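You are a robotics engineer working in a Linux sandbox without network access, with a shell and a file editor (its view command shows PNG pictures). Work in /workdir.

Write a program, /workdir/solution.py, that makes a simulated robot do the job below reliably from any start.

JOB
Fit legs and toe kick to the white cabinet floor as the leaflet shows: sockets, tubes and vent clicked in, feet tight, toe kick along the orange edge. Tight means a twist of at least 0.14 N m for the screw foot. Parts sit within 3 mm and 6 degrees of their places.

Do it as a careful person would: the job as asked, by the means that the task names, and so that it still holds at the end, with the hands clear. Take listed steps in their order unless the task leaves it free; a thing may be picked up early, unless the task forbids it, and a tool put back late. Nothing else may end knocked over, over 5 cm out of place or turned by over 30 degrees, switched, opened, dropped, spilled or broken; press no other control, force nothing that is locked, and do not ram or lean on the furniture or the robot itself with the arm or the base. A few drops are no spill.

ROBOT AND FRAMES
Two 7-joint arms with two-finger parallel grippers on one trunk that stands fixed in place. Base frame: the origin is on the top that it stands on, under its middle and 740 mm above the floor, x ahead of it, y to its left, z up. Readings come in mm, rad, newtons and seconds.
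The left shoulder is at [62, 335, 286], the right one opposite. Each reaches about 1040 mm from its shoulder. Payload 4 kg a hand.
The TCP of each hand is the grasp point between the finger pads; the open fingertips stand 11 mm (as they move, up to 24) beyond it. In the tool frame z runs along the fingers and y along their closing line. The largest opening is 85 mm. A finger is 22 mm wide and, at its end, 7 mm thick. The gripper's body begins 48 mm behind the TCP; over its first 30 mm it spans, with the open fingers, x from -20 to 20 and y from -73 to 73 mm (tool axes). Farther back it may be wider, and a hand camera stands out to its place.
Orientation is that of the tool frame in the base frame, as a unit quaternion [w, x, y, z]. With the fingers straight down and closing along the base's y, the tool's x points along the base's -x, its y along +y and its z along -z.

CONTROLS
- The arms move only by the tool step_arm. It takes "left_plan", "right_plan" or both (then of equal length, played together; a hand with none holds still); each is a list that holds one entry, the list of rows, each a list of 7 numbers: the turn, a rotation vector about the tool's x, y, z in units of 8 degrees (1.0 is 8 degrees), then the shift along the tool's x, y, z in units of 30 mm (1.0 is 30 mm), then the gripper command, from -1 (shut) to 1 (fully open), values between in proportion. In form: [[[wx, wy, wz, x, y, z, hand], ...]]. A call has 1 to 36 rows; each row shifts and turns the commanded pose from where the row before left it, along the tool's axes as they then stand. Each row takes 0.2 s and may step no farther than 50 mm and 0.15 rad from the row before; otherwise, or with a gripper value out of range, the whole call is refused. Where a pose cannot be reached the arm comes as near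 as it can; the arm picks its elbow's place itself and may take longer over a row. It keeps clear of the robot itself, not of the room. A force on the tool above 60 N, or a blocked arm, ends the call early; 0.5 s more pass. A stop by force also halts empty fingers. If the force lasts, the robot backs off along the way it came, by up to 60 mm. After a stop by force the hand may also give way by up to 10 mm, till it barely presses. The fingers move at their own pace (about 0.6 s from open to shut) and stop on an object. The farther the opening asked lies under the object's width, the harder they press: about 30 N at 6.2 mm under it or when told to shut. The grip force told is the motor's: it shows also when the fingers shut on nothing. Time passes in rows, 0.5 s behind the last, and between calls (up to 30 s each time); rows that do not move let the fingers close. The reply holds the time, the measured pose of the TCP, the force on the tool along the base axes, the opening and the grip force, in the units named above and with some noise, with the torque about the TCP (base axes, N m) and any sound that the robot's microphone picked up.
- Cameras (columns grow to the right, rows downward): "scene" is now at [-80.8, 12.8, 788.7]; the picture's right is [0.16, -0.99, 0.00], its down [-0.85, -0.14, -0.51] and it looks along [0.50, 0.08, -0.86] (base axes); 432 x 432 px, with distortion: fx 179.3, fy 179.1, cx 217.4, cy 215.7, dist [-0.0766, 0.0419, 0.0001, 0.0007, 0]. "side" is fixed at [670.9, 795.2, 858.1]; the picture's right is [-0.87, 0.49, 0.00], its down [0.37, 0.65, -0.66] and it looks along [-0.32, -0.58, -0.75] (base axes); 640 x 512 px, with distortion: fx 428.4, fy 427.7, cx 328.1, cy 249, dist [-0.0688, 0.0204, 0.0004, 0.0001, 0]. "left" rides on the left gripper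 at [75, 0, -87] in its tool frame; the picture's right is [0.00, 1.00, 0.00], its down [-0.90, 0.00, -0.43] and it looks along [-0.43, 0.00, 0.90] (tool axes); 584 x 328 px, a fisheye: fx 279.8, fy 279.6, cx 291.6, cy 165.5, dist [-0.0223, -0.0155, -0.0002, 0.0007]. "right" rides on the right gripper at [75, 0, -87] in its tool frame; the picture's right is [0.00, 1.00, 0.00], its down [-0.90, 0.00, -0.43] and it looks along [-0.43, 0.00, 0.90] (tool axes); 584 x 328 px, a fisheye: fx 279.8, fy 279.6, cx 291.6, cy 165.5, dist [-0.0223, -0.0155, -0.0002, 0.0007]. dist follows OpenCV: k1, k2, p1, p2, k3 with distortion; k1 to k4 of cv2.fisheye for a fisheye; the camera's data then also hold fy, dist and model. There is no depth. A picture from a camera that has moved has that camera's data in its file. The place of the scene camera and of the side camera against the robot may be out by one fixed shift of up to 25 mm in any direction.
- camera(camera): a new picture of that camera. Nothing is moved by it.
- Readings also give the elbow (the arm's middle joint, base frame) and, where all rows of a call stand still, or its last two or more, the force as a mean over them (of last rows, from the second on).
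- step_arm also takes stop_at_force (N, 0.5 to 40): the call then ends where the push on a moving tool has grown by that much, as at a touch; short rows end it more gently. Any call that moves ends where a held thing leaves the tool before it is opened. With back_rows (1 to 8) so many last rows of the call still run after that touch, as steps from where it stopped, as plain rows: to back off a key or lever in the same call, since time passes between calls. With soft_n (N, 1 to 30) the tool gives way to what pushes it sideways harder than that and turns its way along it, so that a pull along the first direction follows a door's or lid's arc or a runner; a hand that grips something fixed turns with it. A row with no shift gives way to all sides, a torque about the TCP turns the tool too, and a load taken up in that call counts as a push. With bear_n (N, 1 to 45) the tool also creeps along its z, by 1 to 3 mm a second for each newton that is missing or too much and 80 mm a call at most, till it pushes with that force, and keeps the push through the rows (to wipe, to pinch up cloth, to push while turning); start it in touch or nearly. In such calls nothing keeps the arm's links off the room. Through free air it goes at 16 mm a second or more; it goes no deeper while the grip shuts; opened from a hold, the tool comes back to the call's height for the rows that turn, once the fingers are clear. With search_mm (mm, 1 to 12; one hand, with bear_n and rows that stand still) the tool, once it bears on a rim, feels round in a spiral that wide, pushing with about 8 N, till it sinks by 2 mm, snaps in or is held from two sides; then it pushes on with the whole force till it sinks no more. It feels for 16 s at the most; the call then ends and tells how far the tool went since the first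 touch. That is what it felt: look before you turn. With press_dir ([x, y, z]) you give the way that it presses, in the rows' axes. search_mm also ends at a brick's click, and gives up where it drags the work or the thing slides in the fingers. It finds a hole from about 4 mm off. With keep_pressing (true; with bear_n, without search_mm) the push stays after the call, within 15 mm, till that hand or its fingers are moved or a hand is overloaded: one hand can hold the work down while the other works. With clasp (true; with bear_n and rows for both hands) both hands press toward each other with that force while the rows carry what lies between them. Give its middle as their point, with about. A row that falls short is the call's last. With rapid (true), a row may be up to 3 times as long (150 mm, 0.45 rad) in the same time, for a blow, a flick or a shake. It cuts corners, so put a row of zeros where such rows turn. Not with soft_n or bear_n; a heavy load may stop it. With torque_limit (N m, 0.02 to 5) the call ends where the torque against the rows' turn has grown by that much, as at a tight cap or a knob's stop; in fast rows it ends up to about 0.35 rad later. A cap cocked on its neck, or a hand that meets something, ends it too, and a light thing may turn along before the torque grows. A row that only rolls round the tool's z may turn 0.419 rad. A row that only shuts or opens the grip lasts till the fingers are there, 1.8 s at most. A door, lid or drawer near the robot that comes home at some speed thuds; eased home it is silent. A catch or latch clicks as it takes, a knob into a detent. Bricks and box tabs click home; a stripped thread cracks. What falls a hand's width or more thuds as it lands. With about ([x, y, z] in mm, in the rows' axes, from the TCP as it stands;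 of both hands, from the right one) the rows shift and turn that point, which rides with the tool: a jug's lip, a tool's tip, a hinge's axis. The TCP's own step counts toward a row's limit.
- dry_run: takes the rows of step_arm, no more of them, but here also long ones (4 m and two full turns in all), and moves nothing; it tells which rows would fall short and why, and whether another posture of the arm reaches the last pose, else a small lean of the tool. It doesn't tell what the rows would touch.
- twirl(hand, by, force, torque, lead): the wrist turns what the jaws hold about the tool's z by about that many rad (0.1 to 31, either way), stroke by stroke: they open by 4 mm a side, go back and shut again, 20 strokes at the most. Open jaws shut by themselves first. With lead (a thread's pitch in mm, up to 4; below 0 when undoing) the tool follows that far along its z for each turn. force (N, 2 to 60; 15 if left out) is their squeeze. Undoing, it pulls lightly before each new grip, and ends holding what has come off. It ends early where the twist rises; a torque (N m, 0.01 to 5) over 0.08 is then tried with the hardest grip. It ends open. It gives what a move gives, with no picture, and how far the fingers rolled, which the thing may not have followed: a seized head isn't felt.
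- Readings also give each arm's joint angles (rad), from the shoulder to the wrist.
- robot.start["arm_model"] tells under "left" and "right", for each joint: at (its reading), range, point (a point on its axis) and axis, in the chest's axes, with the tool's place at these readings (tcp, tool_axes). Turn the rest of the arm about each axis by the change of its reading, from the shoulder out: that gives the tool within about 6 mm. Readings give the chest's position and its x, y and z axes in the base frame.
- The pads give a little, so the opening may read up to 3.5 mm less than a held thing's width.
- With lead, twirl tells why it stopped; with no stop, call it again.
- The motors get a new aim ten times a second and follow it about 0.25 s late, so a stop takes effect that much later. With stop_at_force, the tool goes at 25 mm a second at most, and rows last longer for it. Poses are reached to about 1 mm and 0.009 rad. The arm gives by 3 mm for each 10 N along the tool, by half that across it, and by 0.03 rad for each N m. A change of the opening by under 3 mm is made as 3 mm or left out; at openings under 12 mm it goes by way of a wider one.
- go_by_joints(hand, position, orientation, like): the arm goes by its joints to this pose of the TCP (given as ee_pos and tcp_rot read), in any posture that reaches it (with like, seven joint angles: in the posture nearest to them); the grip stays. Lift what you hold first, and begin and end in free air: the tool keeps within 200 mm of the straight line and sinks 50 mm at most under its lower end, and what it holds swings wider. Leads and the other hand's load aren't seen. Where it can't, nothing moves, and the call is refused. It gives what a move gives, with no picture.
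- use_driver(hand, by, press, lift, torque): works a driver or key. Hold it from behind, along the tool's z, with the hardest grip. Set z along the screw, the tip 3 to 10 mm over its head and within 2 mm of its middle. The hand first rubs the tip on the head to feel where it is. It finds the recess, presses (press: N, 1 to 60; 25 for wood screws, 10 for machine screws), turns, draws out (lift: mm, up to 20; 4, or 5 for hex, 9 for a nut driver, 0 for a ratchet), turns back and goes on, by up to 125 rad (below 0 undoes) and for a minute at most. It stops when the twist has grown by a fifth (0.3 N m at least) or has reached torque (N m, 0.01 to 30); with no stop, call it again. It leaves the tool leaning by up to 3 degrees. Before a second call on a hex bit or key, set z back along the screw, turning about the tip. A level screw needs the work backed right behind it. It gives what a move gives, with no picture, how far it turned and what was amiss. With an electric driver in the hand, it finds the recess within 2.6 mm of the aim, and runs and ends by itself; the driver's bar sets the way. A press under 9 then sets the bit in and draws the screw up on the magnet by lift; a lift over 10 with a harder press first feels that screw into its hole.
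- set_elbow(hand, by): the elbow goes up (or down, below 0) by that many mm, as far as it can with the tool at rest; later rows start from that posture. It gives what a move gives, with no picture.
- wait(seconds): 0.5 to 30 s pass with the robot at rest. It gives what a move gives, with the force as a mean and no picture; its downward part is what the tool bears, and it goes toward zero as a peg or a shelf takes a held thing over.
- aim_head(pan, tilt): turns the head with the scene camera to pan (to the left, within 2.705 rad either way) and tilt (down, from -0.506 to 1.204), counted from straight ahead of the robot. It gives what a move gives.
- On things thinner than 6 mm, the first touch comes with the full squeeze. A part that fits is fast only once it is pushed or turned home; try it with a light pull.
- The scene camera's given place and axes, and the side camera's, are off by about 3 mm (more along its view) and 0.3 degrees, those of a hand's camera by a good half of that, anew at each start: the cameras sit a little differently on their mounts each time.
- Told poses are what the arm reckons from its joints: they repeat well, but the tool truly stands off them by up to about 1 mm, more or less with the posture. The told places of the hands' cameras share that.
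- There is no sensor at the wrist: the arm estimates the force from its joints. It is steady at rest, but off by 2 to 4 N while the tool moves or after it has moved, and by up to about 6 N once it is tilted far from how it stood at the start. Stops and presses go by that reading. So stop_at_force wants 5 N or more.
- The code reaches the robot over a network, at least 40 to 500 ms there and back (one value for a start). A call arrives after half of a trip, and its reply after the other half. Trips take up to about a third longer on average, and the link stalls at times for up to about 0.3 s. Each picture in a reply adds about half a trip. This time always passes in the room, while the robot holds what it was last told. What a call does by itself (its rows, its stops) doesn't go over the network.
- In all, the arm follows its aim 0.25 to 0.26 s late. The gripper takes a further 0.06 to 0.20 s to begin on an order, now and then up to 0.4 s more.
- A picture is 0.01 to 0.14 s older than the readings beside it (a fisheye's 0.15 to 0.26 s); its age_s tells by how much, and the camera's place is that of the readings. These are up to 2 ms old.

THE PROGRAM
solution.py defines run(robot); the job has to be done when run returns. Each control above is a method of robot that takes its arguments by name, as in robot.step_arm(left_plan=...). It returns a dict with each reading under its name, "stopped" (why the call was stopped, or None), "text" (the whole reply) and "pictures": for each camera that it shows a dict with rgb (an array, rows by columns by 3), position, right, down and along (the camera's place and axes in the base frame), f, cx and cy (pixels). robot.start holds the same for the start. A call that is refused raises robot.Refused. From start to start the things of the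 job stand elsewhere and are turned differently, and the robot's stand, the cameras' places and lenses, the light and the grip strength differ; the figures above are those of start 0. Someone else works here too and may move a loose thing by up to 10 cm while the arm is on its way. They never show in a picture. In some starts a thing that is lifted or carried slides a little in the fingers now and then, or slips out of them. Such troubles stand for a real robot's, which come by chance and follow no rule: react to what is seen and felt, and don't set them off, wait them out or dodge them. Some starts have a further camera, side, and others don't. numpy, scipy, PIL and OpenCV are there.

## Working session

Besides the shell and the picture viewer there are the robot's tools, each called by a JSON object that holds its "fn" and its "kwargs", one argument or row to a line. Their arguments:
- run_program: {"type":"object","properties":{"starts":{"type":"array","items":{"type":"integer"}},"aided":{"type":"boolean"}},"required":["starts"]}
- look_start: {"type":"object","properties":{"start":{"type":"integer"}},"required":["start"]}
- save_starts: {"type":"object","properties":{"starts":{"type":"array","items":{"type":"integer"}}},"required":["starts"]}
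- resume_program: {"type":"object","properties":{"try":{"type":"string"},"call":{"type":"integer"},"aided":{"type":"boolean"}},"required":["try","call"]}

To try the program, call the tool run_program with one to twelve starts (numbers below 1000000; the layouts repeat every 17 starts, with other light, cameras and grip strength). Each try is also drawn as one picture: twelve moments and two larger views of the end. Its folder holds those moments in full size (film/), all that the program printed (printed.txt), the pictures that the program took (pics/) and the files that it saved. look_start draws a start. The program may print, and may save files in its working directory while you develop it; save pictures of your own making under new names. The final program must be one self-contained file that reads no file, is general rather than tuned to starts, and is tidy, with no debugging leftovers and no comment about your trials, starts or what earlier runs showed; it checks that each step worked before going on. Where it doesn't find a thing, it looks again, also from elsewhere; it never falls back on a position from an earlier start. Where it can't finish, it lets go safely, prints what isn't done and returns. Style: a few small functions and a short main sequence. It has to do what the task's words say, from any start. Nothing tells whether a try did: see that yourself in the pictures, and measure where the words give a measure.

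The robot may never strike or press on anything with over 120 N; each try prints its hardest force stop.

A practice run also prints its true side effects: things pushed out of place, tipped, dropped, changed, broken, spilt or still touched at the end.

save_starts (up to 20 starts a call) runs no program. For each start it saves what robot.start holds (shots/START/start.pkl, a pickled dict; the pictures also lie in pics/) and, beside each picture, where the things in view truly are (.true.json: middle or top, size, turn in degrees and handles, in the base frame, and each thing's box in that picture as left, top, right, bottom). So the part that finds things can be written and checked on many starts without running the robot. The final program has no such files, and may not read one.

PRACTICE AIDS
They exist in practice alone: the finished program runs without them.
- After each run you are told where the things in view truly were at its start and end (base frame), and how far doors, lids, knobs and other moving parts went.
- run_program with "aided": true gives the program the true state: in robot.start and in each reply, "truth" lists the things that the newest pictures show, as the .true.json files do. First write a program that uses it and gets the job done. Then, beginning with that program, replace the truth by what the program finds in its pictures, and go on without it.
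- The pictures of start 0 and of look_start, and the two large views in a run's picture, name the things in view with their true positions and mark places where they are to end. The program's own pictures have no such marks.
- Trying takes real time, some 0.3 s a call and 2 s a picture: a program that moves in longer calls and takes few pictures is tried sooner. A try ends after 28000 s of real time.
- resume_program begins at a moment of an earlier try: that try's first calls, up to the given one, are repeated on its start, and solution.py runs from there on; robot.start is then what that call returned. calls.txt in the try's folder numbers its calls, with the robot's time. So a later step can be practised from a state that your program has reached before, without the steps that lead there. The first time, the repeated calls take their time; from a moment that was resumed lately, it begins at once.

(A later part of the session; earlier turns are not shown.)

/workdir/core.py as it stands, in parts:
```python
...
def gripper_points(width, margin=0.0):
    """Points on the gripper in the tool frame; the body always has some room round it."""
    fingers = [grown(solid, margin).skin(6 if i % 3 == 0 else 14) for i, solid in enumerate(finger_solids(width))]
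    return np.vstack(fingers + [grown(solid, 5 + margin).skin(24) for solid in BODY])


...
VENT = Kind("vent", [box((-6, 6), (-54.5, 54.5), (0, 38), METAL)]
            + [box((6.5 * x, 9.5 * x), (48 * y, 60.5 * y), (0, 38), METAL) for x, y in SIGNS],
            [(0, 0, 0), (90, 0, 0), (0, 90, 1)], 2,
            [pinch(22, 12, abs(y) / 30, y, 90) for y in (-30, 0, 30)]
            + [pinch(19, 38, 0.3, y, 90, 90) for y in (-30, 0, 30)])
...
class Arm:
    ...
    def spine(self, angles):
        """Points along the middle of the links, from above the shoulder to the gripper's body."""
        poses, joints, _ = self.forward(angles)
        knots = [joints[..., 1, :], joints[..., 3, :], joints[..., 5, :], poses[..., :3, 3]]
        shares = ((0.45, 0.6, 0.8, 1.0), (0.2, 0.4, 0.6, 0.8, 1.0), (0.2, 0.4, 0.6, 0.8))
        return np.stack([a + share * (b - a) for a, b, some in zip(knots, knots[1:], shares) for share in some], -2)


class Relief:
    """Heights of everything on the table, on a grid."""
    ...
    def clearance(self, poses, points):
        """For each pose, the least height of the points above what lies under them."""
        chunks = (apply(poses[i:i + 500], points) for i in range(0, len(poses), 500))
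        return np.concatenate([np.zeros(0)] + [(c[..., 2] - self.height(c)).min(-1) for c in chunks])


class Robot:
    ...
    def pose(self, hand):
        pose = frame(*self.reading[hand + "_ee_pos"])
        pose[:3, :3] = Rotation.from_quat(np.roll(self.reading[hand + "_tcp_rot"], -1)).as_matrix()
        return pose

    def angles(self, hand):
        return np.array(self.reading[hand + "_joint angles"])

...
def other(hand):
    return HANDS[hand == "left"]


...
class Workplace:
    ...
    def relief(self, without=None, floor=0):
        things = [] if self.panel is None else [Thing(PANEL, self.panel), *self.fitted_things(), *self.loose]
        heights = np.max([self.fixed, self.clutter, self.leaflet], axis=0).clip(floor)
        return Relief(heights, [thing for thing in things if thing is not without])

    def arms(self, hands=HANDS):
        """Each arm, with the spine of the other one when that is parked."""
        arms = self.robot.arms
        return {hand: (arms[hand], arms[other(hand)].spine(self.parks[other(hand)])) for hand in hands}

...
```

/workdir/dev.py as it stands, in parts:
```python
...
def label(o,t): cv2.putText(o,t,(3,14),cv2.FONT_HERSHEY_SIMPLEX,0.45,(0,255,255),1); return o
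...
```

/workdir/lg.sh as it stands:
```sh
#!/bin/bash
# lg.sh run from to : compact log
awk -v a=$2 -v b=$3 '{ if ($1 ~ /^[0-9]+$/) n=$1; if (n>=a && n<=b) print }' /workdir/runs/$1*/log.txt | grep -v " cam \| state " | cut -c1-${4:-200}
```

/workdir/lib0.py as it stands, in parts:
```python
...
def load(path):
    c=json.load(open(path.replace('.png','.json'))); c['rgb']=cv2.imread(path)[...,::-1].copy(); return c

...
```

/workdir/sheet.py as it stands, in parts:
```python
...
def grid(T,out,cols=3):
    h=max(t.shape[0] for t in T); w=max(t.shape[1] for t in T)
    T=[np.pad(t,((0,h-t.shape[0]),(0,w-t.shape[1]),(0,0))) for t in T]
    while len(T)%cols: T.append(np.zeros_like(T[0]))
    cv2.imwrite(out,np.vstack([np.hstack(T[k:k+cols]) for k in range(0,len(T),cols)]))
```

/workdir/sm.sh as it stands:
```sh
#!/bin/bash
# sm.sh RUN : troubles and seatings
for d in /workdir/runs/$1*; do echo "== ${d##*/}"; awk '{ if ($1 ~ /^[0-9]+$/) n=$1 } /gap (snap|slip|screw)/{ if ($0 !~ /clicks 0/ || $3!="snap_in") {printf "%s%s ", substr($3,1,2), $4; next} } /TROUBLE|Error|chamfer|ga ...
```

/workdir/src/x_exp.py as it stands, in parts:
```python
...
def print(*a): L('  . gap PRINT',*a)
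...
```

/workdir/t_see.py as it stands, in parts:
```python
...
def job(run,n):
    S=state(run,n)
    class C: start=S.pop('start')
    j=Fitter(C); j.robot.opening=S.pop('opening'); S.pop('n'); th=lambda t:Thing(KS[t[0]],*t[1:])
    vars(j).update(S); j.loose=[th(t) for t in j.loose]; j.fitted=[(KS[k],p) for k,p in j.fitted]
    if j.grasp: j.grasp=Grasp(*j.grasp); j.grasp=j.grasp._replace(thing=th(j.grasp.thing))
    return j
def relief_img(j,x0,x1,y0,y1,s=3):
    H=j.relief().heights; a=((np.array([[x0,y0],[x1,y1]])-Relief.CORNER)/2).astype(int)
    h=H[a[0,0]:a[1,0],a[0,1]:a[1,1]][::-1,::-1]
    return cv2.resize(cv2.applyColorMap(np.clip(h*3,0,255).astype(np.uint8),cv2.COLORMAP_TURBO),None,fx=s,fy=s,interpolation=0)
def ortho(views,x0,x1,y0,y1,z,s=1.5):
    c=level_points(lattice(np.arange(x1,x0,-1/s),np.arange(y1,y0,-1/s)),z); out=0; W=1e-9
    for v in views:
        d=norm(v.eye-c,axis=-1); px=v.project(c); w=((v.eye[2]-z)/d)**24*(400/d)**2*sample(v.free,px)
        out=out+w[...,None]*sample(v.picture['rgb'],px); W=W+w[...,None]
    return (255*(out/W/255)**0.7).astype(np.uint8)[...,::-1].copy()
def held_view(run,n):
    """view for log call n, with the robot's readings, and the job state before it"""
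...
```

{"fn": "run_program", "kwargs": {
  "starts": [2,4,5,6,13,7],
  "aided": true
}}

```text
start 2: the program ran to its end; ended at 1611 s after 524 calls; force stops 0; side effects: none; picture: runs/021_start2/film.png
truly, at the start (base frame, mm): cabinet floor middle [338.0, -10.0, 9.0], turned -87.0 degrees; toe kick clip middle [425.0, 284.0, 14.0], turned -85.0 degrees; toe kick clip middle [565.0, 394.0, 14.0], turned 1.0 degrees; toe kick board middle [515.0, -270.0, 50.0], turned -90.0 degrees; leg socket middle [86.0, 140.0, 19.0], turned 51.0 degrees; leg tube middle [317.0, -506.0, 15.0], turned -125.0 degrees; screw foot middle [139.0, 15.0, 22.0], turned -159.0 degrees; leg socket middle [194.0, 324.0, 19.0], turned 10.0 degrees; leg tube middle [577.0, -142.0, 15.0], turned -9.0 degrees; screw foot middle [22.0, -234.0, 22.0], turned 43.0 degrees; leg socket middle [317.0, 276.0, 19.0], turned 163.0 degrees; leg tube middle [217.0, -424.0, 15.0], turned -124.0 degrees; screw foot middle [76.0, -110.0, 22.0], turned 169.0 degrees; leg socket middle [321.0, 359.0, 19.0], turned 94.0 degrees; leg tube middle [161.0, -259.0, 15.0], turned 144.0 degrees; screw foot middle [361.0, -384.0, 22.0], turned 64.0 degrees
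truly, at the end (base frame, mm): cabinet floor middle [337.0, -11.0, 9.0], turned -88.0 degrees; toe kick clip middle [263.0, 111.0, 32.0], turned -88.0 degrees; toe kick clip middle [273.0, -139.0, 32.0], turned -87.0 degrees; toe kick board middle [239.0, -11.0, 66.0], turned -88.0 degrees; leg socket middle [284.0, -138.0, 26.0], turned 92.0 degrees; leg tube middle [392.0, 116.0, 62.0], turned -87.0 degrees; screw foot middle [274.0, 111.0, 93.0], turned 162.0 degrees; leg socket middle [402.0, -133.0, 26.0], turned -88.0 degrees; leg tube middle [274.0, 111.0, 62.0], turned -103.0 degrees; screw foot middle [392.0, 116.0, 93.0], turned 91.0 degrees; leg socket middle [392.0, 116.0, 26.0], turned 92.0 degrees; leg tube middle [284.0, -138.0, 62.0], turned -13.0 degrees; screw foot middle [285.0, -137.0, 93.0], turned -173.0 degrees; leg socket middle [274.0, 112.0, 26.0], turned 92.0 degrees; leg tube middle [402.0, -133.0, 62.0], turned 78.0 degrees; screw foot middle [401.0, -133.0, 93.0], turned 143.0 degrees

start 4: the program ran to its end; ended at 881 s after 281 calls; force stops 0; side effects: none; picture: runs/021_start4/film.png
truly, at the start (base frame, mm): cabinet floor middle [274.0, 170.0, 9.0], turned -90.0 degrees; toe kick clip middle [342.0, 417.0, 14.0], turned -163.0 degrees; toe kick clip middle [466.0, 532.0, 14.0], turned 88.0 degrees; toe kick board middle [465.0, -120.0, 50.0], turned -90.0 degrees; leg socket middle [148.0, 609.0, 19.0], turned -127.0 degrees; leg tube middle [349.0, -358.0, 15.0], turned -147.0 degrees; screw foot middle [598.0, -75.0, 22.0], turned 90.0 degrees; leg socket middle [254.0, 449.0, 19.0], turned -161.0 degrees; leg tube middle [91.0, 108.0, 15.0], turned -104.0 degrees; screw foot middle [262.0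, -156.0, 22.0], turned 91.0 degrees; leg socket middle [330.0, 559.0, 19.0], turned 169.0 degrees; leg tube middle [174.0, -54.0, 15.0], turned -73.0 degrees; screw foot middle [521.0, -28.0, 22.0], turned -116.0 degrees; leg socket middle [109.0, 439.0, 19.0], turned -72.0 degrees; leg tube middle [424.0, -250.0, 15.0], turned 86.0 degrees; screw foot middle [383.0, -163.0, 22.0], turned -90.0 degrees
truly, at the end (base frame, mm): cabinet floor middle [273.0, 171.0, 9.0], turned -90.0 degrees; toe kick clip middle [203.0, 296.0, 32.0], turned -90.0 degrees; toe kick clip middle [203.0, 45.0, 32.0], turned -90.0 degrees; toe kick board middle [465.0, -120.0, 50.0], turned -90.0 degrees; leg socket middle [333.0, 46.0, 26.0], turned -90.0 degrees; leg tube middle [349.0, -358.0, 15.0], turned -147.0 degrees; screw foot middle [598.0, -75.0, 22.0], turned 90.0 degrees; leg socket middle [215.0, 46.0, 26.0], turned 180.0 degrees; leg tube middle [315.0, -272.0, 16.0], turned 0.0 degrees; screw foot middle [262.0, -156.0, 22.0], turned 91.0 degrees; leg socket middle [333.0, 296.0, 26.0], turned 180.0 degrees; leg tube middle [333.0, 46.0, 62.0], turned -135.0 degrees; screw foot middle [521.0, -28.0, 22.0], turned -116.0 degrees; leg socket middle [215.0, 296.0, 26.0], turned 180.0 degrees; leg tube middle [424.0, -250.0, 15.0], turned 86.0 degrees; screw foot middle [383.0, -163.0, 22.0], turned -90.0 degrees

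start 5: the program ran to its end; ended at 618 s after 279 calls; force stops 0; side effects: none; picture: runs/021_start5/film.png
truly, at the start (base frame, mm): cabinet floor middle [324.0, 20.0, 9.0], turned -90.0 degrees; toe kick clip middle [398.0, 257.0, 14.0], turned -80.0 degrees; toe kick clip middle [408.0, 417.0, 14.0], turned 60.0 degrees; toe kick board middle [515.0, -270.0, 50.0], turned -90.0 degrees; leg socket middle [155.0, 407.0, 19.0], turned -158.0 degrees; leg tube middle [380.0, -393.0, 15.0], turned -44.0 degrees; screw foot middle [99.0, 58.0, 22.0], turned 123.0 degrees; leg socket middle [295.0, 311.0, 19.0], turned 24.0 degrees; leg tube middle [213.0, -255.0, 15.0], turned -158.0 degrees; screw foot middle [567.0, -135.0, 22.0], turned 98.0 degrees; leg socket middle [44.0, 214.0, 19.0], turned -33.0 degrees; leg tube middle [303.0, -482.0, 15.0], turned -30.0 degrees; screw foot middle [244.0, -395.0, 22.0], turned 136.0 degrees; leg socket middle [157.0, 171.0, 19.0], turned -63.0 degrees; leg tube middle [593.0, -394.0, 15.0], turned -57.0 degrees; screw foot middle [606.0, -222.0, 22.0], turned 35.0 degrees
truly, at the end (base frame, mm): cabinet floor middle [323.0, 21.0, 9.0], turned -90.0 degrees; toe kick clip middle [254.0, 146.0, 32.0], turned -89.0 degrees; toe kick clip middle [253.0, -104.0, 32.0], turned -91.0 degrees; toe kick board middle [515.0, -270.0, 50.0], turned -90.0 degrees; leg socket middle [265.0, -104.0, 26.0], turned -90.0 degrees; leg tube middle [265.0, 146.0, 62.0], turned -74.0 degrees; screw foot middle [99.0, 58.0, 22.0], turned 123.0 degrees; leg socket middle [383.0, 146.0, 26.0], turned 0.0 degrees; leg tube middle [302.0, 292.0, 16.0], turned -179.0 degrees; screw foot middle [567.0, -135.0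, 22.0], turned 98.0 degrees; leg socket middle [383.0, -104.0, 26.0], turned -90.0 degrees; leg tube middle [383.0, 146.0, 62.0], turned -150.0 degrees; screw foot middle [244.0, -395.0, 22.0], turned 136.0 degrees; leg socket middle [265.0, 146.0, 26.0], turned -90.0 degrees; leg tube middle [383.0, -104.0, 62.0], turned 106.0 degrees; screw foot middle [606.0, -222.0, 22.0], turned 35.0 degrees

start 6: the program ran to its end; ended at 1036 s after 281 calls; force stops 0; side effects: none; picture: runs/021_start6/film.png
truly, at the start (base frame, mm): cabinet floor middle [324.0, 20.0, 9.0], turned -90.0 degrees; toe kick clip middle [457.0, 307.0, 14.0], turned -90.0 degrees; toe kick clip middle [441.0, 491.0, 14.0], turned 177.0 degrees; toe kick board middle [476.0, -267.0, 44.0], turned -89.0 degrees; leg socket middle [246.0, 355.0, 19.0], turned -169.0 degrees; leg tube middle [135.0, -80.0, 15.0], turned -179.0 degrees; screw foot middle [304.0, -323.0, 22.0], turned 50.0 degrees; leg socket middle [174.0, 442.0, 19.0], turned -110.0 degrees; leg tube middle [427.0, -492.0, 15.0], turned 160.0 degrees; screw foot middle [569.0, -224.0, 22.0], turned -63.0 degrees; leg socket middle [277.0, 270.0, 19.0], turned 94.0 degrees; leg tube middle [127.0, -228.0, 15.0], turned -168.0 degrees; screw foot middle [672.0, -209.0, 22.0], turned -70.0 degrees; leg socket middle [323.0, 364.0, 19.0], turned -86.0 degrees; leg tube middle [58.0, -408.0, 15.0], turned 6.0 degrees; screw foot middle [376.0, -406.0, 22.0], turned -15.0 degrees
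truly, at the end (base frame, mm): cabinet floor middle [324.0, 23.0, 9.0], turned -89.0 degrees; toe kick clip middle [252.0, 147.0, 32.0], turned -89.0 degrees; toe kick clip middle [257.0, -104.0, 32.0], turned -88.0 degrees; toe kick board middle [476.0, -267.0, 44.0], turned -89.0 degrees; leg socket middle [386.0, -101.0, 26.0], turned -179.0 degrees; leg tube middle [133.0, -84.0, 15.0], turned -90.0 degrees; screw foot middle [304.0, -323.0, 22.0], turned 50.0 degrees; leg socket middle [268.0, -103.0, 26.0], turned 1.0 degrees; leg tube middle [427.0, -492.0, 15.0], turned 160.0 degrees; screw foot middle [569.0, -224.0, 22.0], turned -63.0 degrees; leg socket middle [263.0, 147.0, 26.0], turned 91.0 degrees; leg tube middle [127.0, -228.0, 15.0], turned -168.0 degrees; screw foot middle [672.0, -209.0, 22.0], turned -70.0 degrees; leg socket middle [381.0, 149.0, 26.0], turned -89.0 degrees; leg tube middle [58.0, -408.0, 15.0], turned 6.0 degrees; screw foot middle [376.0, -406.0, 22.0], turned -15.0 degrees

start 13: the program ran to its end; ended at 542 s after 227 calls; force stops 0; side effects: none; picture: runs/021_start13/film.png
truly, at the start (base frame, mm): cabinet floor middle [274.0, 170.0, 9.0], turned -90.0 degrees; toe kick clip middle [414.0, 416.0, 14.0], turned -97.0 degrees; toe kick clip middle [470.0, 553.0, 14.0], turned -88.0 degrees; toe kick board middle [465.0, -120.0, 50.0], turned -90.0 degrees; leg socket middle [118.0, 437.0, 19.0], turned 156.0 degrees; leg tube middle [435.0, 142.0, 15.0], turned -9.0 degrees; screw foot middle [80.0, 208.0, 22.0], turned -82.0 degrees; leg socket middle [145.0, 550.0, 19.0], turned 48.0 degrees; leg tube middle [120.0, 23.0, 15.0], turned -71.0 degrees; screw foot middle [250.0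, -292.0, 22.0], turned -114.0 degrees; leg socket middle [224.0, 519.0, 19.0], turned 89.0 degrees; leg tube middle [208.0, -72.0, 15.0], turned 29.0 degrees; screw foot middle [416.0, -305.0, 22.0], turned 3.0 degrees; leg socket middle [295.0, 399.0, 19.0], turned -61.0 degrees; leg tube middle [-3.0, -128.0, 15.0], turned -166.0 degrees; screw foot middle [383.0, -163.0, 22.0], turned -90.0 degrees
truly, at the end (base frame, mm): cabinet floor middle [274.0, 171.0, 9.0], turned -90.0 degrees; toe kick clip middle [205.0, 45.0, 32.0], turned -90.0 degrees; toe kick clip middle [205.0, 296.0, 32.0], turned -89.0 degrees; toe kick board middle [465.0, -120.0, 50.0], turned -90.0 degrees; leg socket middle [216.0, 296.0, 26.0], turned 90.0 degrees; leg tube middle [435.0, 142.0, 15.0], turned -9.0 degrees; screw foot middle [80.0, 208.0, 22.0], turned -82.0 degrees; leg socket middle [216.0, 46.0, 26.0], turned 0.0 degrees; leg tube middle [120.0, 23.0, 15.0], turned -71.0 degrees; screw foot middle [250.0, -292.0, 22.0], turned -114.0 degrees; leg socket middle [334.0, 46.0, 26.0], turned 90.0 degrees; leg tube middle [334.0, 46.0, 62.0], turned -133.0 degrees; screw foot middle [416.0, -305.0, 22.0], turned 3.0 degrees; leg socket middle [334.0, 296.0, 26.0], turned -90.0 degrees; leg tube middle [-3.0, -130.0, 15.0], turned -166.0 degrees; screw foot middle [383.0, -163.0, 22.0], turned -90.0 degrees

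start 7: the program ran to its end; ended at 2503 s after 1029 calls; force stops 0; side effects: none; picture: runs/021_start7/film.png
truly, at the start (base frame, mm): cabinet floor middle [340.0, 110.0, 9.0], turned -89.0 degrees; toe kick clip middle [404.0, 354.0, 14.0], turned 69.0 degrees; toe kick clip middle [445.0, 478.0, 14.0], turned -59.0 degrees; toe kick board middle [515.0, -170.0, 50.0], turned -90.0 degrees; leg socket middle [145.0, 215.0, 19.0], turned -178.0 degrees; leg tube middle [234.0, -349.0, 15.0], turned 107.0 degrees; screw foot middle [139.0, -119.0, 22.0], turned -176.0 degrees; leg socket middle [266.0, 396.0, 19.0], turned -132.0 degrees; leg tube middle [299.0, -162.0, 15.0], turned 102.0 degrees; screw foot middle [133.0, -23.0, 22.0], turned 23.0 degrees; leg socket middle [524.0, 586.0, 19.0], turned -81.0 degrees; leg tube middle [131.0, 60.0, 15.0], turned -156.0 degrees; screw foot middle [223.0, -215.0, 22.0], turned 133.0 degrees; leg tube middle [327.0, -336.0, 15.0], turned 66.0 degrees; screw foot middle [421.0, -313.0, 22.0], turned 82.0 degrees; air vent middle [485.0, 290.0, 19.0], turned -90.0 degrees
truly, at the end (base frame, mm): cabinet floor middle [347.0, 108.0, 9.0], turned -88.0 degrees; toe kick clip middle [283.0, -19.0, 32.0], turned -88.0 degrees; toe kick clip middle [276.0, 231.0, 32.0], turned -88.0 degrees; toe kick board middle [252.0, 101.0, 66.0], turned 92.0 degrees; leg socket middle [286.0, 231.0, 26.0], turned -178.0 degrees; leg tube middle [286.0, 231.0, 63.0], turned 46.0 degrees; screw foot middle [286.0, 231.0, 94.0], turned -67.0 degrees; leg socket middle [293.0, -19.0, 26.0], turned -178.0 degrees; leg tube middle [404.0, 234.0, 62.0], turned 47.0 degrees; screw foot middle [292.0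, -19.0, 93.0], turned 13.0 degrees; leg socket middle [404.0, 234.0, 26.0], turned -88.0 degrees; leg tube middle [410.0, -15.0, 62.0], turned 121.0 degrees; screw foot middle [404.0, 234.0, 93.0], turned 136.0 degrees; leg socket middle [410.0, -15.0, 26.0], turned -88.0 degrees; leg tube middle [293.0, -19.0, 62.0], turned -133.0 degrees; screw foot middle [410.0, -15.0, 93.0], turned 163.0 degrees
```

```bash
cd /workdir; ./sm.sh 021 | cut -c1-260 | head -90
```

```text
== 021_start13
sn(0.3,-0.2,-0.1) sn(0.4,-0.5,-0.2) sn(0.1,-0.2,-0.3) sn(-0.6,0.1,-0.2) sl(-0.1,-0.3,-0.1) sl(0.2,-0.2,-0.1) sn(0.3,-0.0,-1.2) 
219: no free way for the arm
219: PRINT Not finished: a tube could not be fitted. Not fitted: toe kick x1, tube x3, foot x4, vent x1.
219: no free way for the arm

== 021_start2
sn(0.3,-0.9,-0.2) sn(0.5,0.0,-0.4) sn(0.4,0.5,0.1) [srch 136] sn(-1.0,-0.1,-0.1) sl(0.5,-0.2,0.1) sl(-0.8,-0.7,0.3) sn(-0.1,0.2,-0.4) sn(-1.4,0.1,-0.7) sn(-0.1,-0.1,-0.7) sn(0.4,0.4,-0.1) sc(-0.5,0.3,3.9) sc(-2.2,-0.3,3.2) sc(-1.2,-0.1,3.4) sc(0.2,1.7,1.9) sl(
476: measured (3.44,0.46) (-98.6,3.4,21.7)  clip(-69.7,124.5,32.0) y0 t0  clip(-68.4,-125.7,32.0) y1 t0 board(-98.0,2.4,66.0) y0 t0
sn(0.5,-0.8,0.1) 
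522: measured (4.99,0.52) (-98.9,5.0,21.7)  clip(-69.7,124.5,32.0) y0 t0  clip(-68.4,-125.7,32.0) y1 t0 board(-97.9,3.4,66.0) y0 t0
522: PRINT All parts are fitted.

== 021_start4
sn(0.8,-0.7,-0.2) sn(0.3,-0.8,-0.6) sn(0.0,0.5,-1.3) [srch 136] sn(1.7,0.7,-0.4) sl(0.5,-0.8,-0.2) sl(-0.1,-0.2,0.3) sn(0.2,-0.9,-0.6) 
242: the fingers did not get hold of the tube
243: no free way for the arm
281: PRINT Not finished: a tube could not be fitted. Not fitted: toe kick x1, tube x3, foot x4, vent x1.
281: no free way for the arm

== 021_start5
sn(0.3,-0.3,-0.2) sn(0.4,-0.2,0.2) sn(0.8,-0.1,0.4) sn(0.1,-0.3,0.6) sl(0.2,0.6,0.7) sl(-0.2,-0.7,-0.2) sn(1.5,0.3,-0.6) sn(0.1,-1.0,0.3) sn(0.7,0.1,-1.7) 
279: no free way for the arm
279: PRINT Not finished: a tube could not be fitted. Not fitted: toe kick x1, tube x1, foot x4, vent x1.
279: no free way for the arm

== 021_start6
sn(0.2,-0.3,-0.1) [srch 93] 
95: the socket did not click
sn(0.1,-0.2,-0.2) sn(-0.3,0.1,0.1) [srch 165] sn(1.1,2.8,0.1) sl(0.0,-0.3,0.1) sl(0.0,-0.3,0.2) 
238: the fingers did not get hold of the tube
240: no free way for the arm
281: PRINT Not finished: a tube could not be fitted. Not fitted: toe kick x1, tube x4, foot x4, vent x1.
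281: no free way for the arm

== 021_start7
sn(1.1,0.0,-1.1) sn(-0.2,0.0,-0.3) [srch 121] sn(4.8,-3.0,-0.5) [srch 157] sn(-0.8,0.4,-0.7) sl(-0.3,-0.1,-0.1) sl(-0.1,-0.1,0.4) sn(-0.5,1.6,0.2) [srch 245] 
251: the tube did not click
[srch 290] sn(-0.5,0.6,0.3) [srch 371] sn(-0.3,0.8,0.2) sn(-0.5,-0.1,-0.2) sc(-1.7,0.1,1.5) sc(-2.1,0.9,3.4) sc(-0.6,-0.0,2.4) sc(1.1,0.6,3.4) 
518: the toe kick has slipped out
sl(0.1,-0.9,7.3) 
553: measured (-3.68,0.65) (-97.1,-3.7,21.7)  clip(-68.4,-124.7,32.0) y0 t0  clip(-66.7,125.4,32.0) y0 t0 board(-95.2,-3.7,66.0) y0 t0
553: no way to grasp a vent
1027: PRINT Not finished: a vent could not be fitted. Not fitted: vent x1.
```

```bash
cd /workdir; for r in "13 208 220" "4 228 246" "5 268 280" "6 226 243"; do set -- $r; echo == $1; ./lg.sh 021_start$1 $2 $3 190 | grep -v "PRINT\|find " | awk '!s[$0]++' | head -16; done
```

```text
== 13
208 468 go_b r (180.9,-604.1,450.3) F(2,1,0) w41.2  
209 471 go_b r (304.3,-265.5,277.6) F(-1,-0,-0) w41.2  
210 475 go_b r (35.2,-215.1,154.3) F(-1,-0,2) w41.2  
211 479 go_b r (-17.4,-129.9,148.2) F(1,-0,1) w41.2  
212 480 go_b r (-18.0,-129.9,98.1) F(-1,0,1) w41.2  
  . fit_resting 0.78 d(-0.5,-2.3,-0.0) tube(-3.0,-129.0,15.7) yaw-166.6 up0.00 T(-0.0,-1.0,0.7) y-166.0 t90 
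215 485 step r (-18.3,-133.5,28.0) F(-0,1,2) w41.2 stop=12 
216 487 step r (-18.0,-133.5,27.8) F(0,1,2) w30.8  
217 490 step r (-18.6,-133.1,97.7) F(0,1,-0) w30.8  
  . fit_held d(0.1,0.0,-0.0)(0.0,-0.2,-0.0) tube(-3.2,-129.4,85.4) yaw-25.1 up-0.00 T(-0.2,-0.4,0.4) y104.0 t90 
  . destination tube(334.7,296.0,62.0) yaw74.8 up1.00 final=True q(1.0,0.8,-0.0,2.0,0.3,-0.7,-0.1) [4s]
  !! TROUBLE no free way for the arm
  . destination tube(334.7,296.0,62.0) yaw74.8 up1.00 final=True q(1.0,0.8,-0.0,2.0,0.3,-0.7,-0.1) 
  . destination tube(334.7,296.0,62.0) yaw74.8 up1.00 final=True q(1.0,0.8,-0.0,2.0,0.3,-0.7,-0.1) [3s]
  . destination tube(275.3,171.2,55.5) yaw165.0 up1.00 final=False q(0.7,1.1,-0.0,1.0,-0.8,1.7,2.3) [7s]
220 525 step r (-18.5,-134.0,27.7) F(-1,0,2) w30.8 stop=6 stopp:row 16 (right): F
== 4
228 544 step r (310.3,-272.4,28.4) F(1,1,0) w40.9  
229 546 step r (309.9,-272.5,98.3) F(1,0,-0) w40.9  
  . gap after tube(332.9,45.9,62.0) yaw-0.1 up1.00 T(-0.1,-0.1,0.0) y-135.0 t0
  . choose 1.7 left tube(314.0,-272.0,15.7) yaw180.0 up0.00 T(-1.0,0.0,-0.3) y0.0 t89 fit=True w31 toolz(0.50,-0.00,-0.87) hold(-12,0,53) [6s]
232 558 go_b r (179.9,-603.7,340.2) F(1,1,1) w40.9 dq(0.2,-0.0,0.2,0.0,0.0,0.0,0.0)  
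233 559 step l (179.6,603.7,339.8) F(-1,-1,1) w40.9  
234 564 go_b l (507.5,118.9,316.6) F(-0,2,1) w40.9  
235 568 go_b l (298.6,-272.1,97.4) F(0,-1,0) w40.9  
  . fit_resting 0.92 d(0.0,0.2,-0.0) tube(314.0,-271.9,15.7) yaw-179.9 up0.00 T(-1.0,0.1,-0.3) y0.0 t89 
238 574 step l (298.4,-271.5,72.8) F(1,-1,-1) w40.9 stop=12 left :row 6 (row 6: the arm would meet the other arm; short by 5.0 mm and 0.0 rad)
239 575 step l (298.5,-271.6,73.3) F(1,-1,-1) w40.9  
240 577 step l (298.5,-271.9,142.8) F(0,-0,0) w40.9  
  !! TROUBLE the fingers did not get hold of the tube
  . choose 1.6 left tube(314.0,-271.9,15.7) yaw-179.9 up0.00 T(-1.0,0.1,-0.3) y0.0 t89 fit=True w31 toolz(0.50,0.00,-0.87) hold(-12,0,53) [6s]
243 586 step l (298.5,-271.9,142.8) F(0,-0,0) w40.9  
  !! TROUBLE no free way for the arm
== 5
  . fit_held d(-0.4,-0.3,-0.1)(-0.0,0.1,0.0) tube(212.8,-254.3,85.6) yaw52.3 up-0.00 T(-0.2,-0.3,0.6) y-66.0 t90 
  . destination tube(318.0,292.0,15.7) yaw0.0 up0.00 final=False q(1.4,1.0,-0.0,1.1,0.6,1.1,1.4) [6s]
269 597 go_b r (211.4,-255.1,147.9) F(-2,0,-2) w30.8  
270 600 go_b r (432.7,-8.5,287.7) F(1,-1,-0) w30.8  
271 604 go_b r (319.5,292.3,97.9) F(1,-3,0) w30.8  
274 608 step r (320.0,292.0,65.3) F(-1,-1,2) w30.8 stop=8 right:row 8 (row 8: the arm would meet the other arm; short by 5.0 mm and 0.0 rad)
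275 613 step r (319.9,292.1,65.6) F(-1,-1,2) w30.8 stop=6 
276 614 step r (319.7,292.0,65.2) F(0,-2,2) w40.7  
277 616 step r (320.0,292.0,135.3) F(-0,-2,-1) w40.7  
  . gap after tube(264.1,144.6,62.0) yaw0.3 up1.00 T(-0.9,-1.4,0.0) y-74.0 t0
  . choose 1.8 left tube(318.0,292.0,15.7) yaw0.0 up0.00 T(16.0,0.0,-0.3) y-179.0 t89 fit=True w31 toolz(-0.50,-0.00,-0.87) hold(-12,0,53) 
  !! TROUBLE no free way for the arm
  . choose 1.4 left tube(318.0,292.0,15.7) yaw0.0 up0.00 T(16.0,0.0,-0.3) y-179.0 t89 fit=True w31 toolz(-0.50,-0.00,-0.87) hold(-12,0,53) 
== 6
226 505 step l (132.9,-88.4,98.4) F(1,3,-2) w40.8  
  . gap after clip(253.1,146.4,32.0) yaw-178.9 up1.00 T(1.1,-0.6,0.0) y-89.0 t0
  . choose 1.2 left tube(134.0,-84.0,15.7) yaw-90.0 up0.00 T(1.0,0.0,0.7) y-90.0 t90 fit=True w31 toolz(0.00,0.50,-0.87) hold(-12,0,53) [10s]
229 516 step l (132.9,-88.4,98.1) F(1,3,-2) w40.8  
230 519 go_b l (138.2,-151.8,148.9) F(0,1,0) w40.8  
231 521 go_b l (134.0,-99.4,97.9) F(0,1,2) w40.8  
  . fit_resting 0.75 d(0.2,-1.1,-0.0) tube(134.0,-85.1,15.7) yaw-90.3 up0.00 T(1.0,-1.1,0.7) y-90.0 t90 
234 529 step l (134.3,-100.7,37.6) F(-0,1,1) w40.8 stop=12 left :row 14 (row 14: the arm would meet the other arm; short by 5.0 mm and 0.0 rad)
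235 530 step l (134.4,-100.7,37.7) F(-0,1,1) w40.8  
236 532 step l (133.9,-101.0,108.0) F(0,0,-0) w40.8  
  !! TROUBLE the fingers did not get hold of the tube
239 538 step l (133.9,-100.7,197.4) F(-1,1,1) w40.8  
  . choose 1.9 left tube(134.0,-85.1,15.7) yaw-90.3 up0.00 T(1.0,-1.1,0.7) y-90.0 t90 fit=True w31 toolz(0.00,0.50,-0.87) hold(-12,0,53) [11s]
240 548 step l (133.9,-100.6,197.0) F(-1,1,1) w40.8  
  !! TROUBLE no free way for the arm
241 552 step l (133.1,-101.1,257.4) F(0,2,-1) w40.8  
```

```bash
cd /workdir; cat > t_arm.py <<'E'
from t_see import *
for d,n in (('021_start4',237),('021_start4',242),('021_start5',273),('021_start5',279),('021_start6',233),('021_start6',238),('021_start13',219)):
    cams=pickle.load(open(f'runs/{d}/cams.pk','rb')); n=min(cams,key=lambda k:abs(k-n)); v,j=held_view(d,n); r=j.robot; h=v.hand; a=r.arms[h]; b=r.arms[other(h)]
    q=r.angles(h); sp=a.spine(q); nb=b.spine(r.angles(other(h))); D=norm(sp[:,None]-nb,axis=-1); i,k=np.unravel_index(D.argmin(),D.shape)
    print(d,n,h,q,'min %.0f'%D.min(),i,k,'shoulder %.0f'%norm(sp-b.shoulder,axis=1).min(),sp[i],nb[k])
    if d.endswith('13'): print(sp,nb,b.shoulder, r.angles(other(h)))
E
python3 t_arm.py
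```

```text
021_start4 237 left [ 1.43  0.95  0.    1.18  0.62  1.03 -1.76] min 153 8 0 shoulder 132 [ 143.72 -272.23  365.62] [  52.61 -328.71  475.18]
021_start4 242 left [ 1.09  1.04 -0.83  1.13  1.23  1.44 -1.98] min 125 8 0 shoulder 148 [ 142.87 -271.91  410.63] [  52.61 -328.71  475.18]
021_start5 273 right [ 1.39  1.   -0.04  1.06  0.64  1.08  1.42] min 160 7 0 shoulder 137 [156.17 237.97 394.35] [ 51.9  328.39 475.06]
021_start5 279 right [ 1.19  1.02 -0.53  1.02  1.03  1.31  1.31] min 138 8 0 shoulder 155 [163.21 291.08 401.76] [ 51.9  328.39 475.06]
021_start6 233 left [ 1.43  0.9  -0.01  1.27  0.07  1.48  0.1 ] min 155 8 0 shoulder 138 [ 135.74 -253.71  366.87] [  52.74 -328.37  475.08]
021_start6 238 left [ 0.96  1.26 -1.28  1.24  0.91  1.86 -0.56] min 146 8 0 shoulder 137 [ 131.49 -255.56  375.96] [  52.74 -328.37  475.08]
021_start13 219 right [ 2.42  0.46 -0.14  2.37  0.63  0.81  0.27] min 542 4 2 shoulder 506 [ -95.62 -195.89  603.1 ] [ 49.93 325.68 622.41]
[[   0.37 -270.46  455.5 ]
 [ -20.72 -251.94  512.03]
 [ -48.84 -227.25  587.41]
 [ -76.96 -202.55  662.79]
 [ -95.62 -195.89  603.1 ]
 [-114.28 -189.24  543.41]
 [-132.94 -182.58  483.71]
 [-151.6  -175.93  424.02]
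 [-170.26 -169.27  364.33]
 [-139.76 -162.06  310.95]
 [-109.27 -154.84  257.57]
 [ -78.77 -147.63  204.18]
 [ -48.28 -140.41  150.8 ]] [[ 52.39 328.92 475.19]
 [ 51.34 327.53 538.29]
 [ 49.93 325.68 622.41]
 [ 48.53 323.83 706.54]
 [ 74.62 379.89 695.11]
 [100.72 435.94 683.67]
 [126.81 491.99 672.24]
 [152.91 548.04 660.8 ]
 [179.   604.1  649.36]
 [178.97 603.9  587.46]
 [178.94 603.71 525.56]
 [178.91 603.52 463.66]
 [178.87 603.33 401.76]] [ 59.85 335.27 285.9 ] [-0.94 -0.03  0.22  1.78  0.01  1.39  0.44]
```

```bash
cd /workdir; ./lg.sh 021_start7 508 600 200 | grep -v "PRINT\|go_b.*w[0-9.]*  $\|dq(" | awk '!s[$0]++' | head -44; grep "take_stock" runs/021_start7/log.txt | cut -c1-300 | head -3
```

```text
508 1488 step l (285.1,230.2,193.7) F(-1,1,0) w60.7  
  . gap after foot(283.4,229.4,93.0) yaw2.4 up1.00 T(-2.6,-1.6,-1.0) y-67.0 t0
  . choose 0.3 left toe kick(519.1,-168.1,49.0) yaw0.2 up1.00 T(4.1,1.9,-1.0) y-90.0 t0 fit=True w12 toolz(0.00,-0.26,-0.97) hold(0,4,52) 
511 1491 step l (285.1,230.1,193.5) F(-1,1,1) w22.0  
  . fit_resting 0.86 d(-3.2,-3.2,2.5) toe kick(515.9,-171.3,51.5) yaw0.1 up1.00 T(0.9,-1.3,1.5) y-90.0 t0 
516 1502 step l (516.2,-168.0,60.0) F(1,2,-0) w22.0 stop=12 
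517 1504 step l (516.1,-168.2,60.1) F(-2,2,0) w12.1  
518 1506 step l (516.8,-168.2,101.2) F(0,1,-1) w0.0  stopp:row 8 (left): the held thing left the tool
  !! TROUBLE the toe kick has slipped out
519 1507 step l (516.9,-168.1,122.1) F(-1,0,-0) w0.0  
520 1509 step l (516.9,-168.2,122.4) F(-1,0,-1) w60.5  
  . find toe kick 1.29(516,-166,10) 1.07(516,-146,10) 1.06(516,-185,10) 0.94(516,-111,10) 0.85(515,-220,10) 0.82(515,-299,10) 
  . choose 0.2 left toe kick(516.1,-167.0,50.5) yaw-0.2 up1.00 T(1.1,-1.0,0.5) y-90.0 t0 fit=True w12 toolz(-0.00,-0.26,-0.97) hold(-0,4,52) 
527 1518 step l (509.8,-95.5,226.0) F(0,1,-1) w22.4  
  . fit_resting 0.87 d(-0.1,-1.3,1.7) toe kick(516.0,-168.3,52.2) yaw-0.2 up1.00 T(1.0,-2.3,2.2) y-90.0 t0 
531 1525 step l (515.6,-163.9,60.7) F(1,2,1) w22.4 stop=12 
532 1527 step l (515.6,-163.9,60.7) F(-1,2,1) w12.1  
533 1530 step l (515.9,-164.4,130.7) F(1,1,-2) w12.1  
  . fit_held d(0.4,-1.1,0.3)(-0.0,-0.1,0.0) toe kick(517.0,-169.1,121.7) yaw0.2 up1.00 T(1.0,-2.1,1.7) y-90.0 t0 
  . destination toe kick(249.6,102.9,65.7) yaw-177.6 up1.00 final=True q(1.0,0.4,-0.0,2.0,0.2,1.0,-2.7) 
  . fit_resting 0.66 d(0.5,0.5,0.0) cabinet floor(348.0,107.5,9.0) yaw1.7 up1.00 T(1.0,-0.5,0.0) y-88.0 t0 
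  . hover toe kick(250.0,102.5,135.8) yaw-177.7 up1.00 T(-1.0,2.5,6.8) y92.0 t0
541 1551 step l (251.0,99.9,104.6) F(-0,0,-1) w12.1 stop=10 
  . low toe kick(249.4,104.8,95.2) yaw-178.2 up1.00 T(-1.6,2.8,7.2) y92.0 t0
544 1553 step l (251.0,100.0,102.2) F(-2,0,-3) w12.1 stop=9 
545 1556 step l (251.1,99.5,82.0) F(-0,0,-1) w12.1 stop=9 stopp:row 13 (left): F
546 1558 step l (251.2,99.1,81.7) F(-1,1,9) w12.1 bear=12 
  . gap slip_on (0.1,-0.9,7.3) clicks 0
547 1560 step l (251.1,99.0,82.0) F(1,-0,1) w22.4  
548 1562 step l (251.2,100.0,148.2) F(-0,-0,0) w22.4  
  . gap after toe kick(250.1,104.5,65.7) yaw1.7 up1.00 T(-1.9,3.5,-0.3) y92.0 t0
  . fit_resting 0.45 d(0.9,-0.0,-0.0) cabinet floor(349.0,107.5,9.0) yaw1.6 up1.00 T(2.0,-0.5,0.0) y-88.0 t0 
  . fit_resting 0.45 d(1.0,-0.0,-0.0) cabinet floor(349.0,107.5,9.0) yaw1.6 up1.00 T(2.0,-0.5,0.0) y-88.0 t0 
  . gap measured (-3.68,0.65) (-97.1,-3.7,21.7)  clip(-68.4,-124.7,32.0) y0 t0  clip(-66.7,125.4,32.0) y0 t0 board(-95.2,-3.7,66.0) y0 t0
  !! TROUBLE no way to grasp a vent
  . find vent 0.84(400,-237,0) 0.74(443,-195,0) 0.72(513,-144,0) 0.62(-61,-148,10) 0.62(-61,-180,10) 0.60(-61,-117,10) 
  . take_stock vent(401,-237,9) 
  . take_stock sock(525,585,19); sock(98,421,19); clip(447,477,14); sock(146,214,19); sock(267,395,19); foot(425,-311,22); tube(131,60,16); tube(302,-160,16); clip(405,353,14); foot(227,-212,22); tube(331,-333,16); foot(143,-117,22); foot(136,-21,22); vent(485,289,19); toe (519,-168,49); tube(231,-3
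  . take_stock vent(401,-237,9) 
  . take_stock vent(444,-195,10) 
```

```bash
cd /workdir; ./lg.sh 021_start2 462 524 180 | grep -v "PRINT\|go_b.*w[0-9.]*  $\|dq(" | awk '!s[$0]++' | head -64
```

```text
462 1436 step l (239.0,-8.7,103.3) F(2,-0,-2) w11.8 stop=10 
  . low toe kick(240.4,-13.8,96.0) yaw2.0 up1.00 T(1.4,-1.8,2.0) y-88.0 t0
465 1438 step l (239.5,-8.1,100.9) F(2,-0,-2) w11.8 stop=9 
466 1442 step l (239.2,-9.3,75.3) F(2,0,-0) w11.8 stop=9 stopp:row 15 (left): F
  . gap slip_on (0.2,-0.5,1.8) clicks 0
467 1444 step l (239.0,-8.9,75.4) F(2,-0,0) w22.6  
468 1446 step l (239.1,-7.9,146.0) F(2,-0,-0) w22.6  
  . gap after toe kick(240.4,-13.5,65.7) yaw1.9 up1.00 T(1.4,-1.5,-0.3) y-88.0 t0
  . fit_resting 0.33 d(0.6,-0.7,-0.0) cabinet floor(339.0,-10.9,9.0) yaw2.4 up1.00 T(2.0,0.1,0.0) y-88.0 t0 
  . gap measured (3.44,0.46) (-98.6,3.4,21.7)  clip(-69.7,124.5,32.0) y0 t0  clip(-68.4,-125.7,32.0) y1 t0 board(-98.0,2.4,66.0) y0 t0
  . choose 3.7 left vent(496.0,80.9,19.0) yaw0.4 up1.00 fit=False w12 toolz(-0.00,0.00,-1.00) hold(0,-30,39) 
477 1491 step l (351.9,-5.2,356.0) F(-1,-2,0) w22.6  
  . fit_resting 0.68 d(-0.9,1.0,0.0) vent(495.0,81.9,19.0) yaw0.5 up1.00 
481 1500 step l (496.3,51.8,39.8) F(1,-1,2) w22.6 stop=12 
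482 1502 step l (496.2,51.9,39.8) F(1,-1,2) w11.8  
483 1505 step l (496.2,51.6,109.7) F(1,-0,-0) w11.8  
  . fit_held d(-0.3,-1.1,-0.0)(0.0,-0.1,-0.0) vent(497.2,82.0,88.4) yaw0.5 up1.00 
  . destination vent(338.5,-11.2,37.0) yaw0.0 up1.00 final=False q(0.9,0.6,-0.0,1.7,-0.0,0.9,0.6) 
489 1516 step l (337.6,-41.8,72.2) F(1,-0,-0) w11.8 stop=8 
490 1518 step l (337.9,-42.0,57.7) F(1,0,0) w11.8 stop=6 
491 1520 step l (337.6,-41.9,57.7) F(1,1,0) w21.8  
492 1522 step l (336.8,-41.5,127.3) F(1,1,0) w21.8  
  . gap after toe kick(239.8,-11.7,65.7) yaw2.3 up1.00 T(0.8,0.3,-0.3) y-88.0 t0
  . choose 0.0 left vent(338.5,-11.2,37.0) yaw0.0 up1.00 fit=True w12 toolz(0.00,-0.00,-1.00) hold(0,0,37) 
495 1524 step l (337.1,-41.6,127.4) F(2,0,0) w21.8  
  . fit_resting 0.41 d(0.1,-0.1,-0.0) vent(338.6,-11.3,37.0) yaw-0.0 up1.00 
499 1531 step l (338.7,-11.3,54.2) F(-0,-2,1) w21.8 stop=12 
500 1533 step l (338.8,-11.1,54.6) F(0,-1,1) w11.8  
501 1536 step l (338.4,-11.1,125.0) F(1,-0,-1) w11.8  
  . fit_held d(-0.3,-1.0,0.1)(0.0,0.0,0.0) vent(339.5,-11.2,106.4) yaw0.1 up1.00 
  . destination vent(239.8,-11.7,90.7) yaw2.3 up1.00 final=True q(1.1,0.3,-0.0,1.9,0.0,0.9,0.4) 
  . fit_resting 0.61 d(0.2,0.8,-0.0) cabinet floor(338.7,-10.5,9.0) yaw2.0 up1.00 T(1.7,0.5,0.0) y-88.0 t0 
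  . fit_resting 0.61 d(0.2,0.8,-0.0) cabinet floor(338.7,-10.4,9.0) yaw2.0 up1.00 T(1.7,0.6,0.0) y-88.0 t0 
  . hover vent(239.9,-11.3,161.2) yaw1.9 up1.00
507 1545 step l (238.9,-11.0,151.5) F(1,-1,1) w11.8 stop=10 
  . low vent(239.9,-11.1,134.2) yaw2.4 up1.00
510 1548 step l (239.2,-10.3,149.6) F(0,-1,0) w11.8 stop=9 
511 1553 step l (238.9,-11.1,109.8) F(1,-1,2) w11.8 stop=9 stopp:row 22 (left): F
512 1555 step l (239.5,-11.4,108.5) F(1,2,19) w11.8 bear=22 heard:snap
  . gap snap_in (0.5,-0.8,0.1) clicks 1
513 1558 step l (239.2,-11.1,108.6) F(1,-1,1) w21.8  
514 1560 step l (238.7,-10.6,169.8) F(0,-1,1) w21.8  
  . gap after vent(240.0,-10.5,90.7) yaw2.0 up1.00
  . fit_resting 0.31 d(0.2,-0.3,-0.0) cabinet floor(338.9,-10.8,9.0) yaw2.4 up1.00 T(1.9,0.2,0.0) y-88.0 t0 
  . gap measured (4.99,0.52) (-98.9,5.0,21.7)  clip(-69.7,124.5,32.0) y0 t0  clip(-68.4,-125.7,32.0) y1 t0 board(-97.9,3.4,66.0) y0 t0
```

```bash
cd /workdir; grep -B4 "gap measured" runs/021_start[27]/log.txt | grep " cam "; python3 - <<'E'
from t_see import *
T=[]
for run,n in (('021_start2',473),('021_start2',519),('021_start7',553),('021_start2',509),('021_start2',506),('021_start7',535)):
    cams=pickle.load(open(f'runs/{run}/cams.pk','rb')); n=min(cams,key=lambda k:abs(k-n))
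    v,j=held_view(run,n); im=(255*(v.picture['rgb'][::-1,::-1,::-1]/255.)**0.7).astype(np.uint8); T.append(label(im.copy(),run[4:]+' %d'%n))
grid(T,'v/a.png',2)
E
```

```text
runs/021_start2/log.txt-476 cam left
runs/021_start2/log.txt-522 cam left
runs/021_start7/log.txt-553 cam left
```

View /workdir/v/a.png

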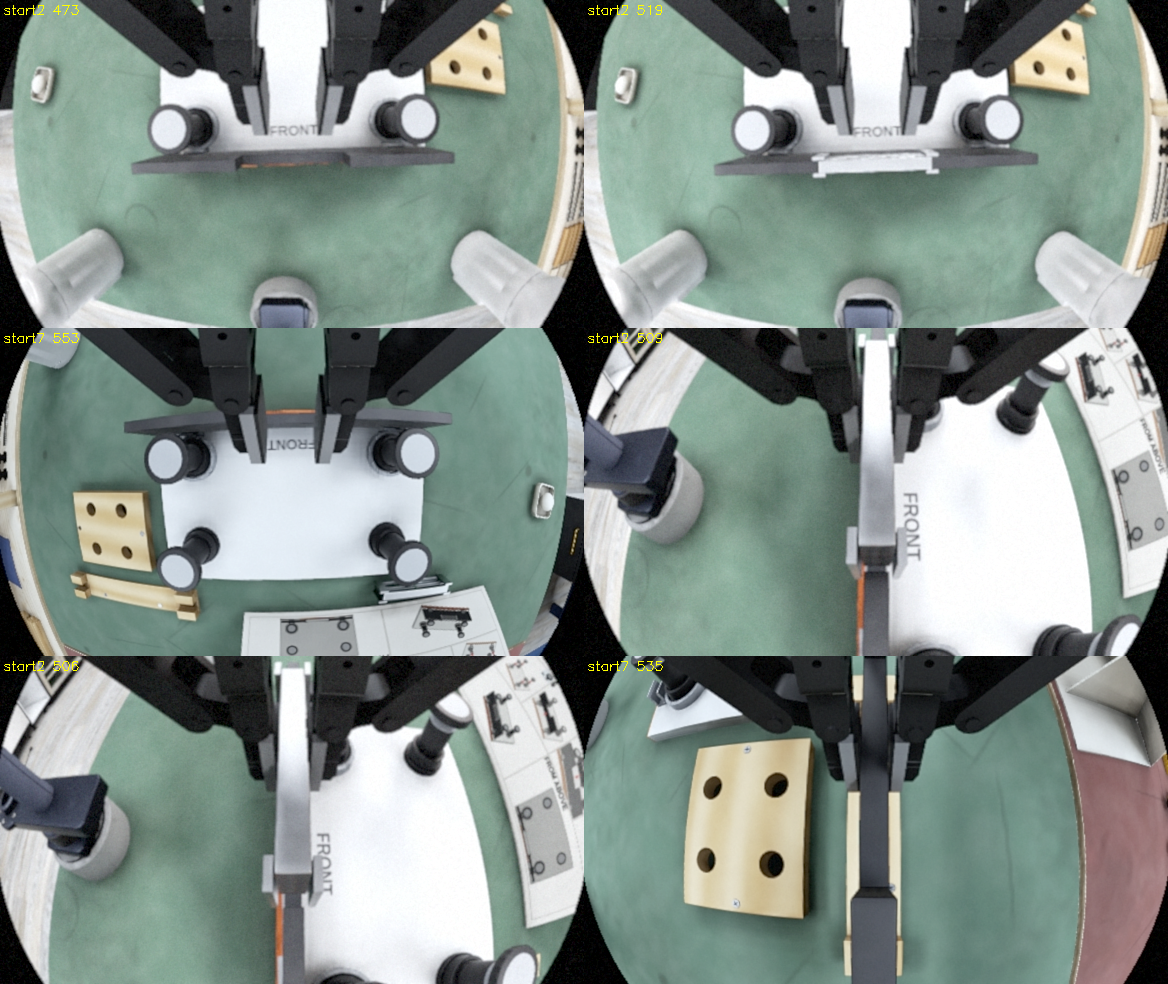

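```bash
cd /workdir; ls runs/021_start7/state_55*; python3 - <<'E'
from t_see import *
j=job('021_start7',553); t=[t for t in j.loose if t.kind is VENT][0]; R=j.relief(t); print(t.middle, j.panel[:3,3])
H=R.heights; i=lambda x,y:tuple(np.round((np.array([x,y])-Relief.CORNER)/2).astype(int))
for y in (230,260,290,320,350,380): print(y,[int(H[i(x,y)]) for x in range(440,600,8)])
holds,w,c=VENT.grasps; tools=t.pose@holds
cl=R.clearance(tools,gripper_points(22.0)); k=np.argsort(-cl)[:5]
for a in k: print(cl[a],w[a],holds[a,:3,3],tools[a,:3,2])
cams=pickle.load(open('runs/021_start7/cams.pk','rb')); vs=[held_view('021_start7',n)[0] for n in sorted(cams)[:12]]
grid([ortho(vs,400,660,120,420,0,1.6),relief_img(j,400,660,120,420,3.2)],'v/a.png',2)
E
```

```text
runs/021_start7/state_553.pkTraceback (most recent call last):
  File "<stdin>", line 2, in <module>
IndexError: list index out of range
```

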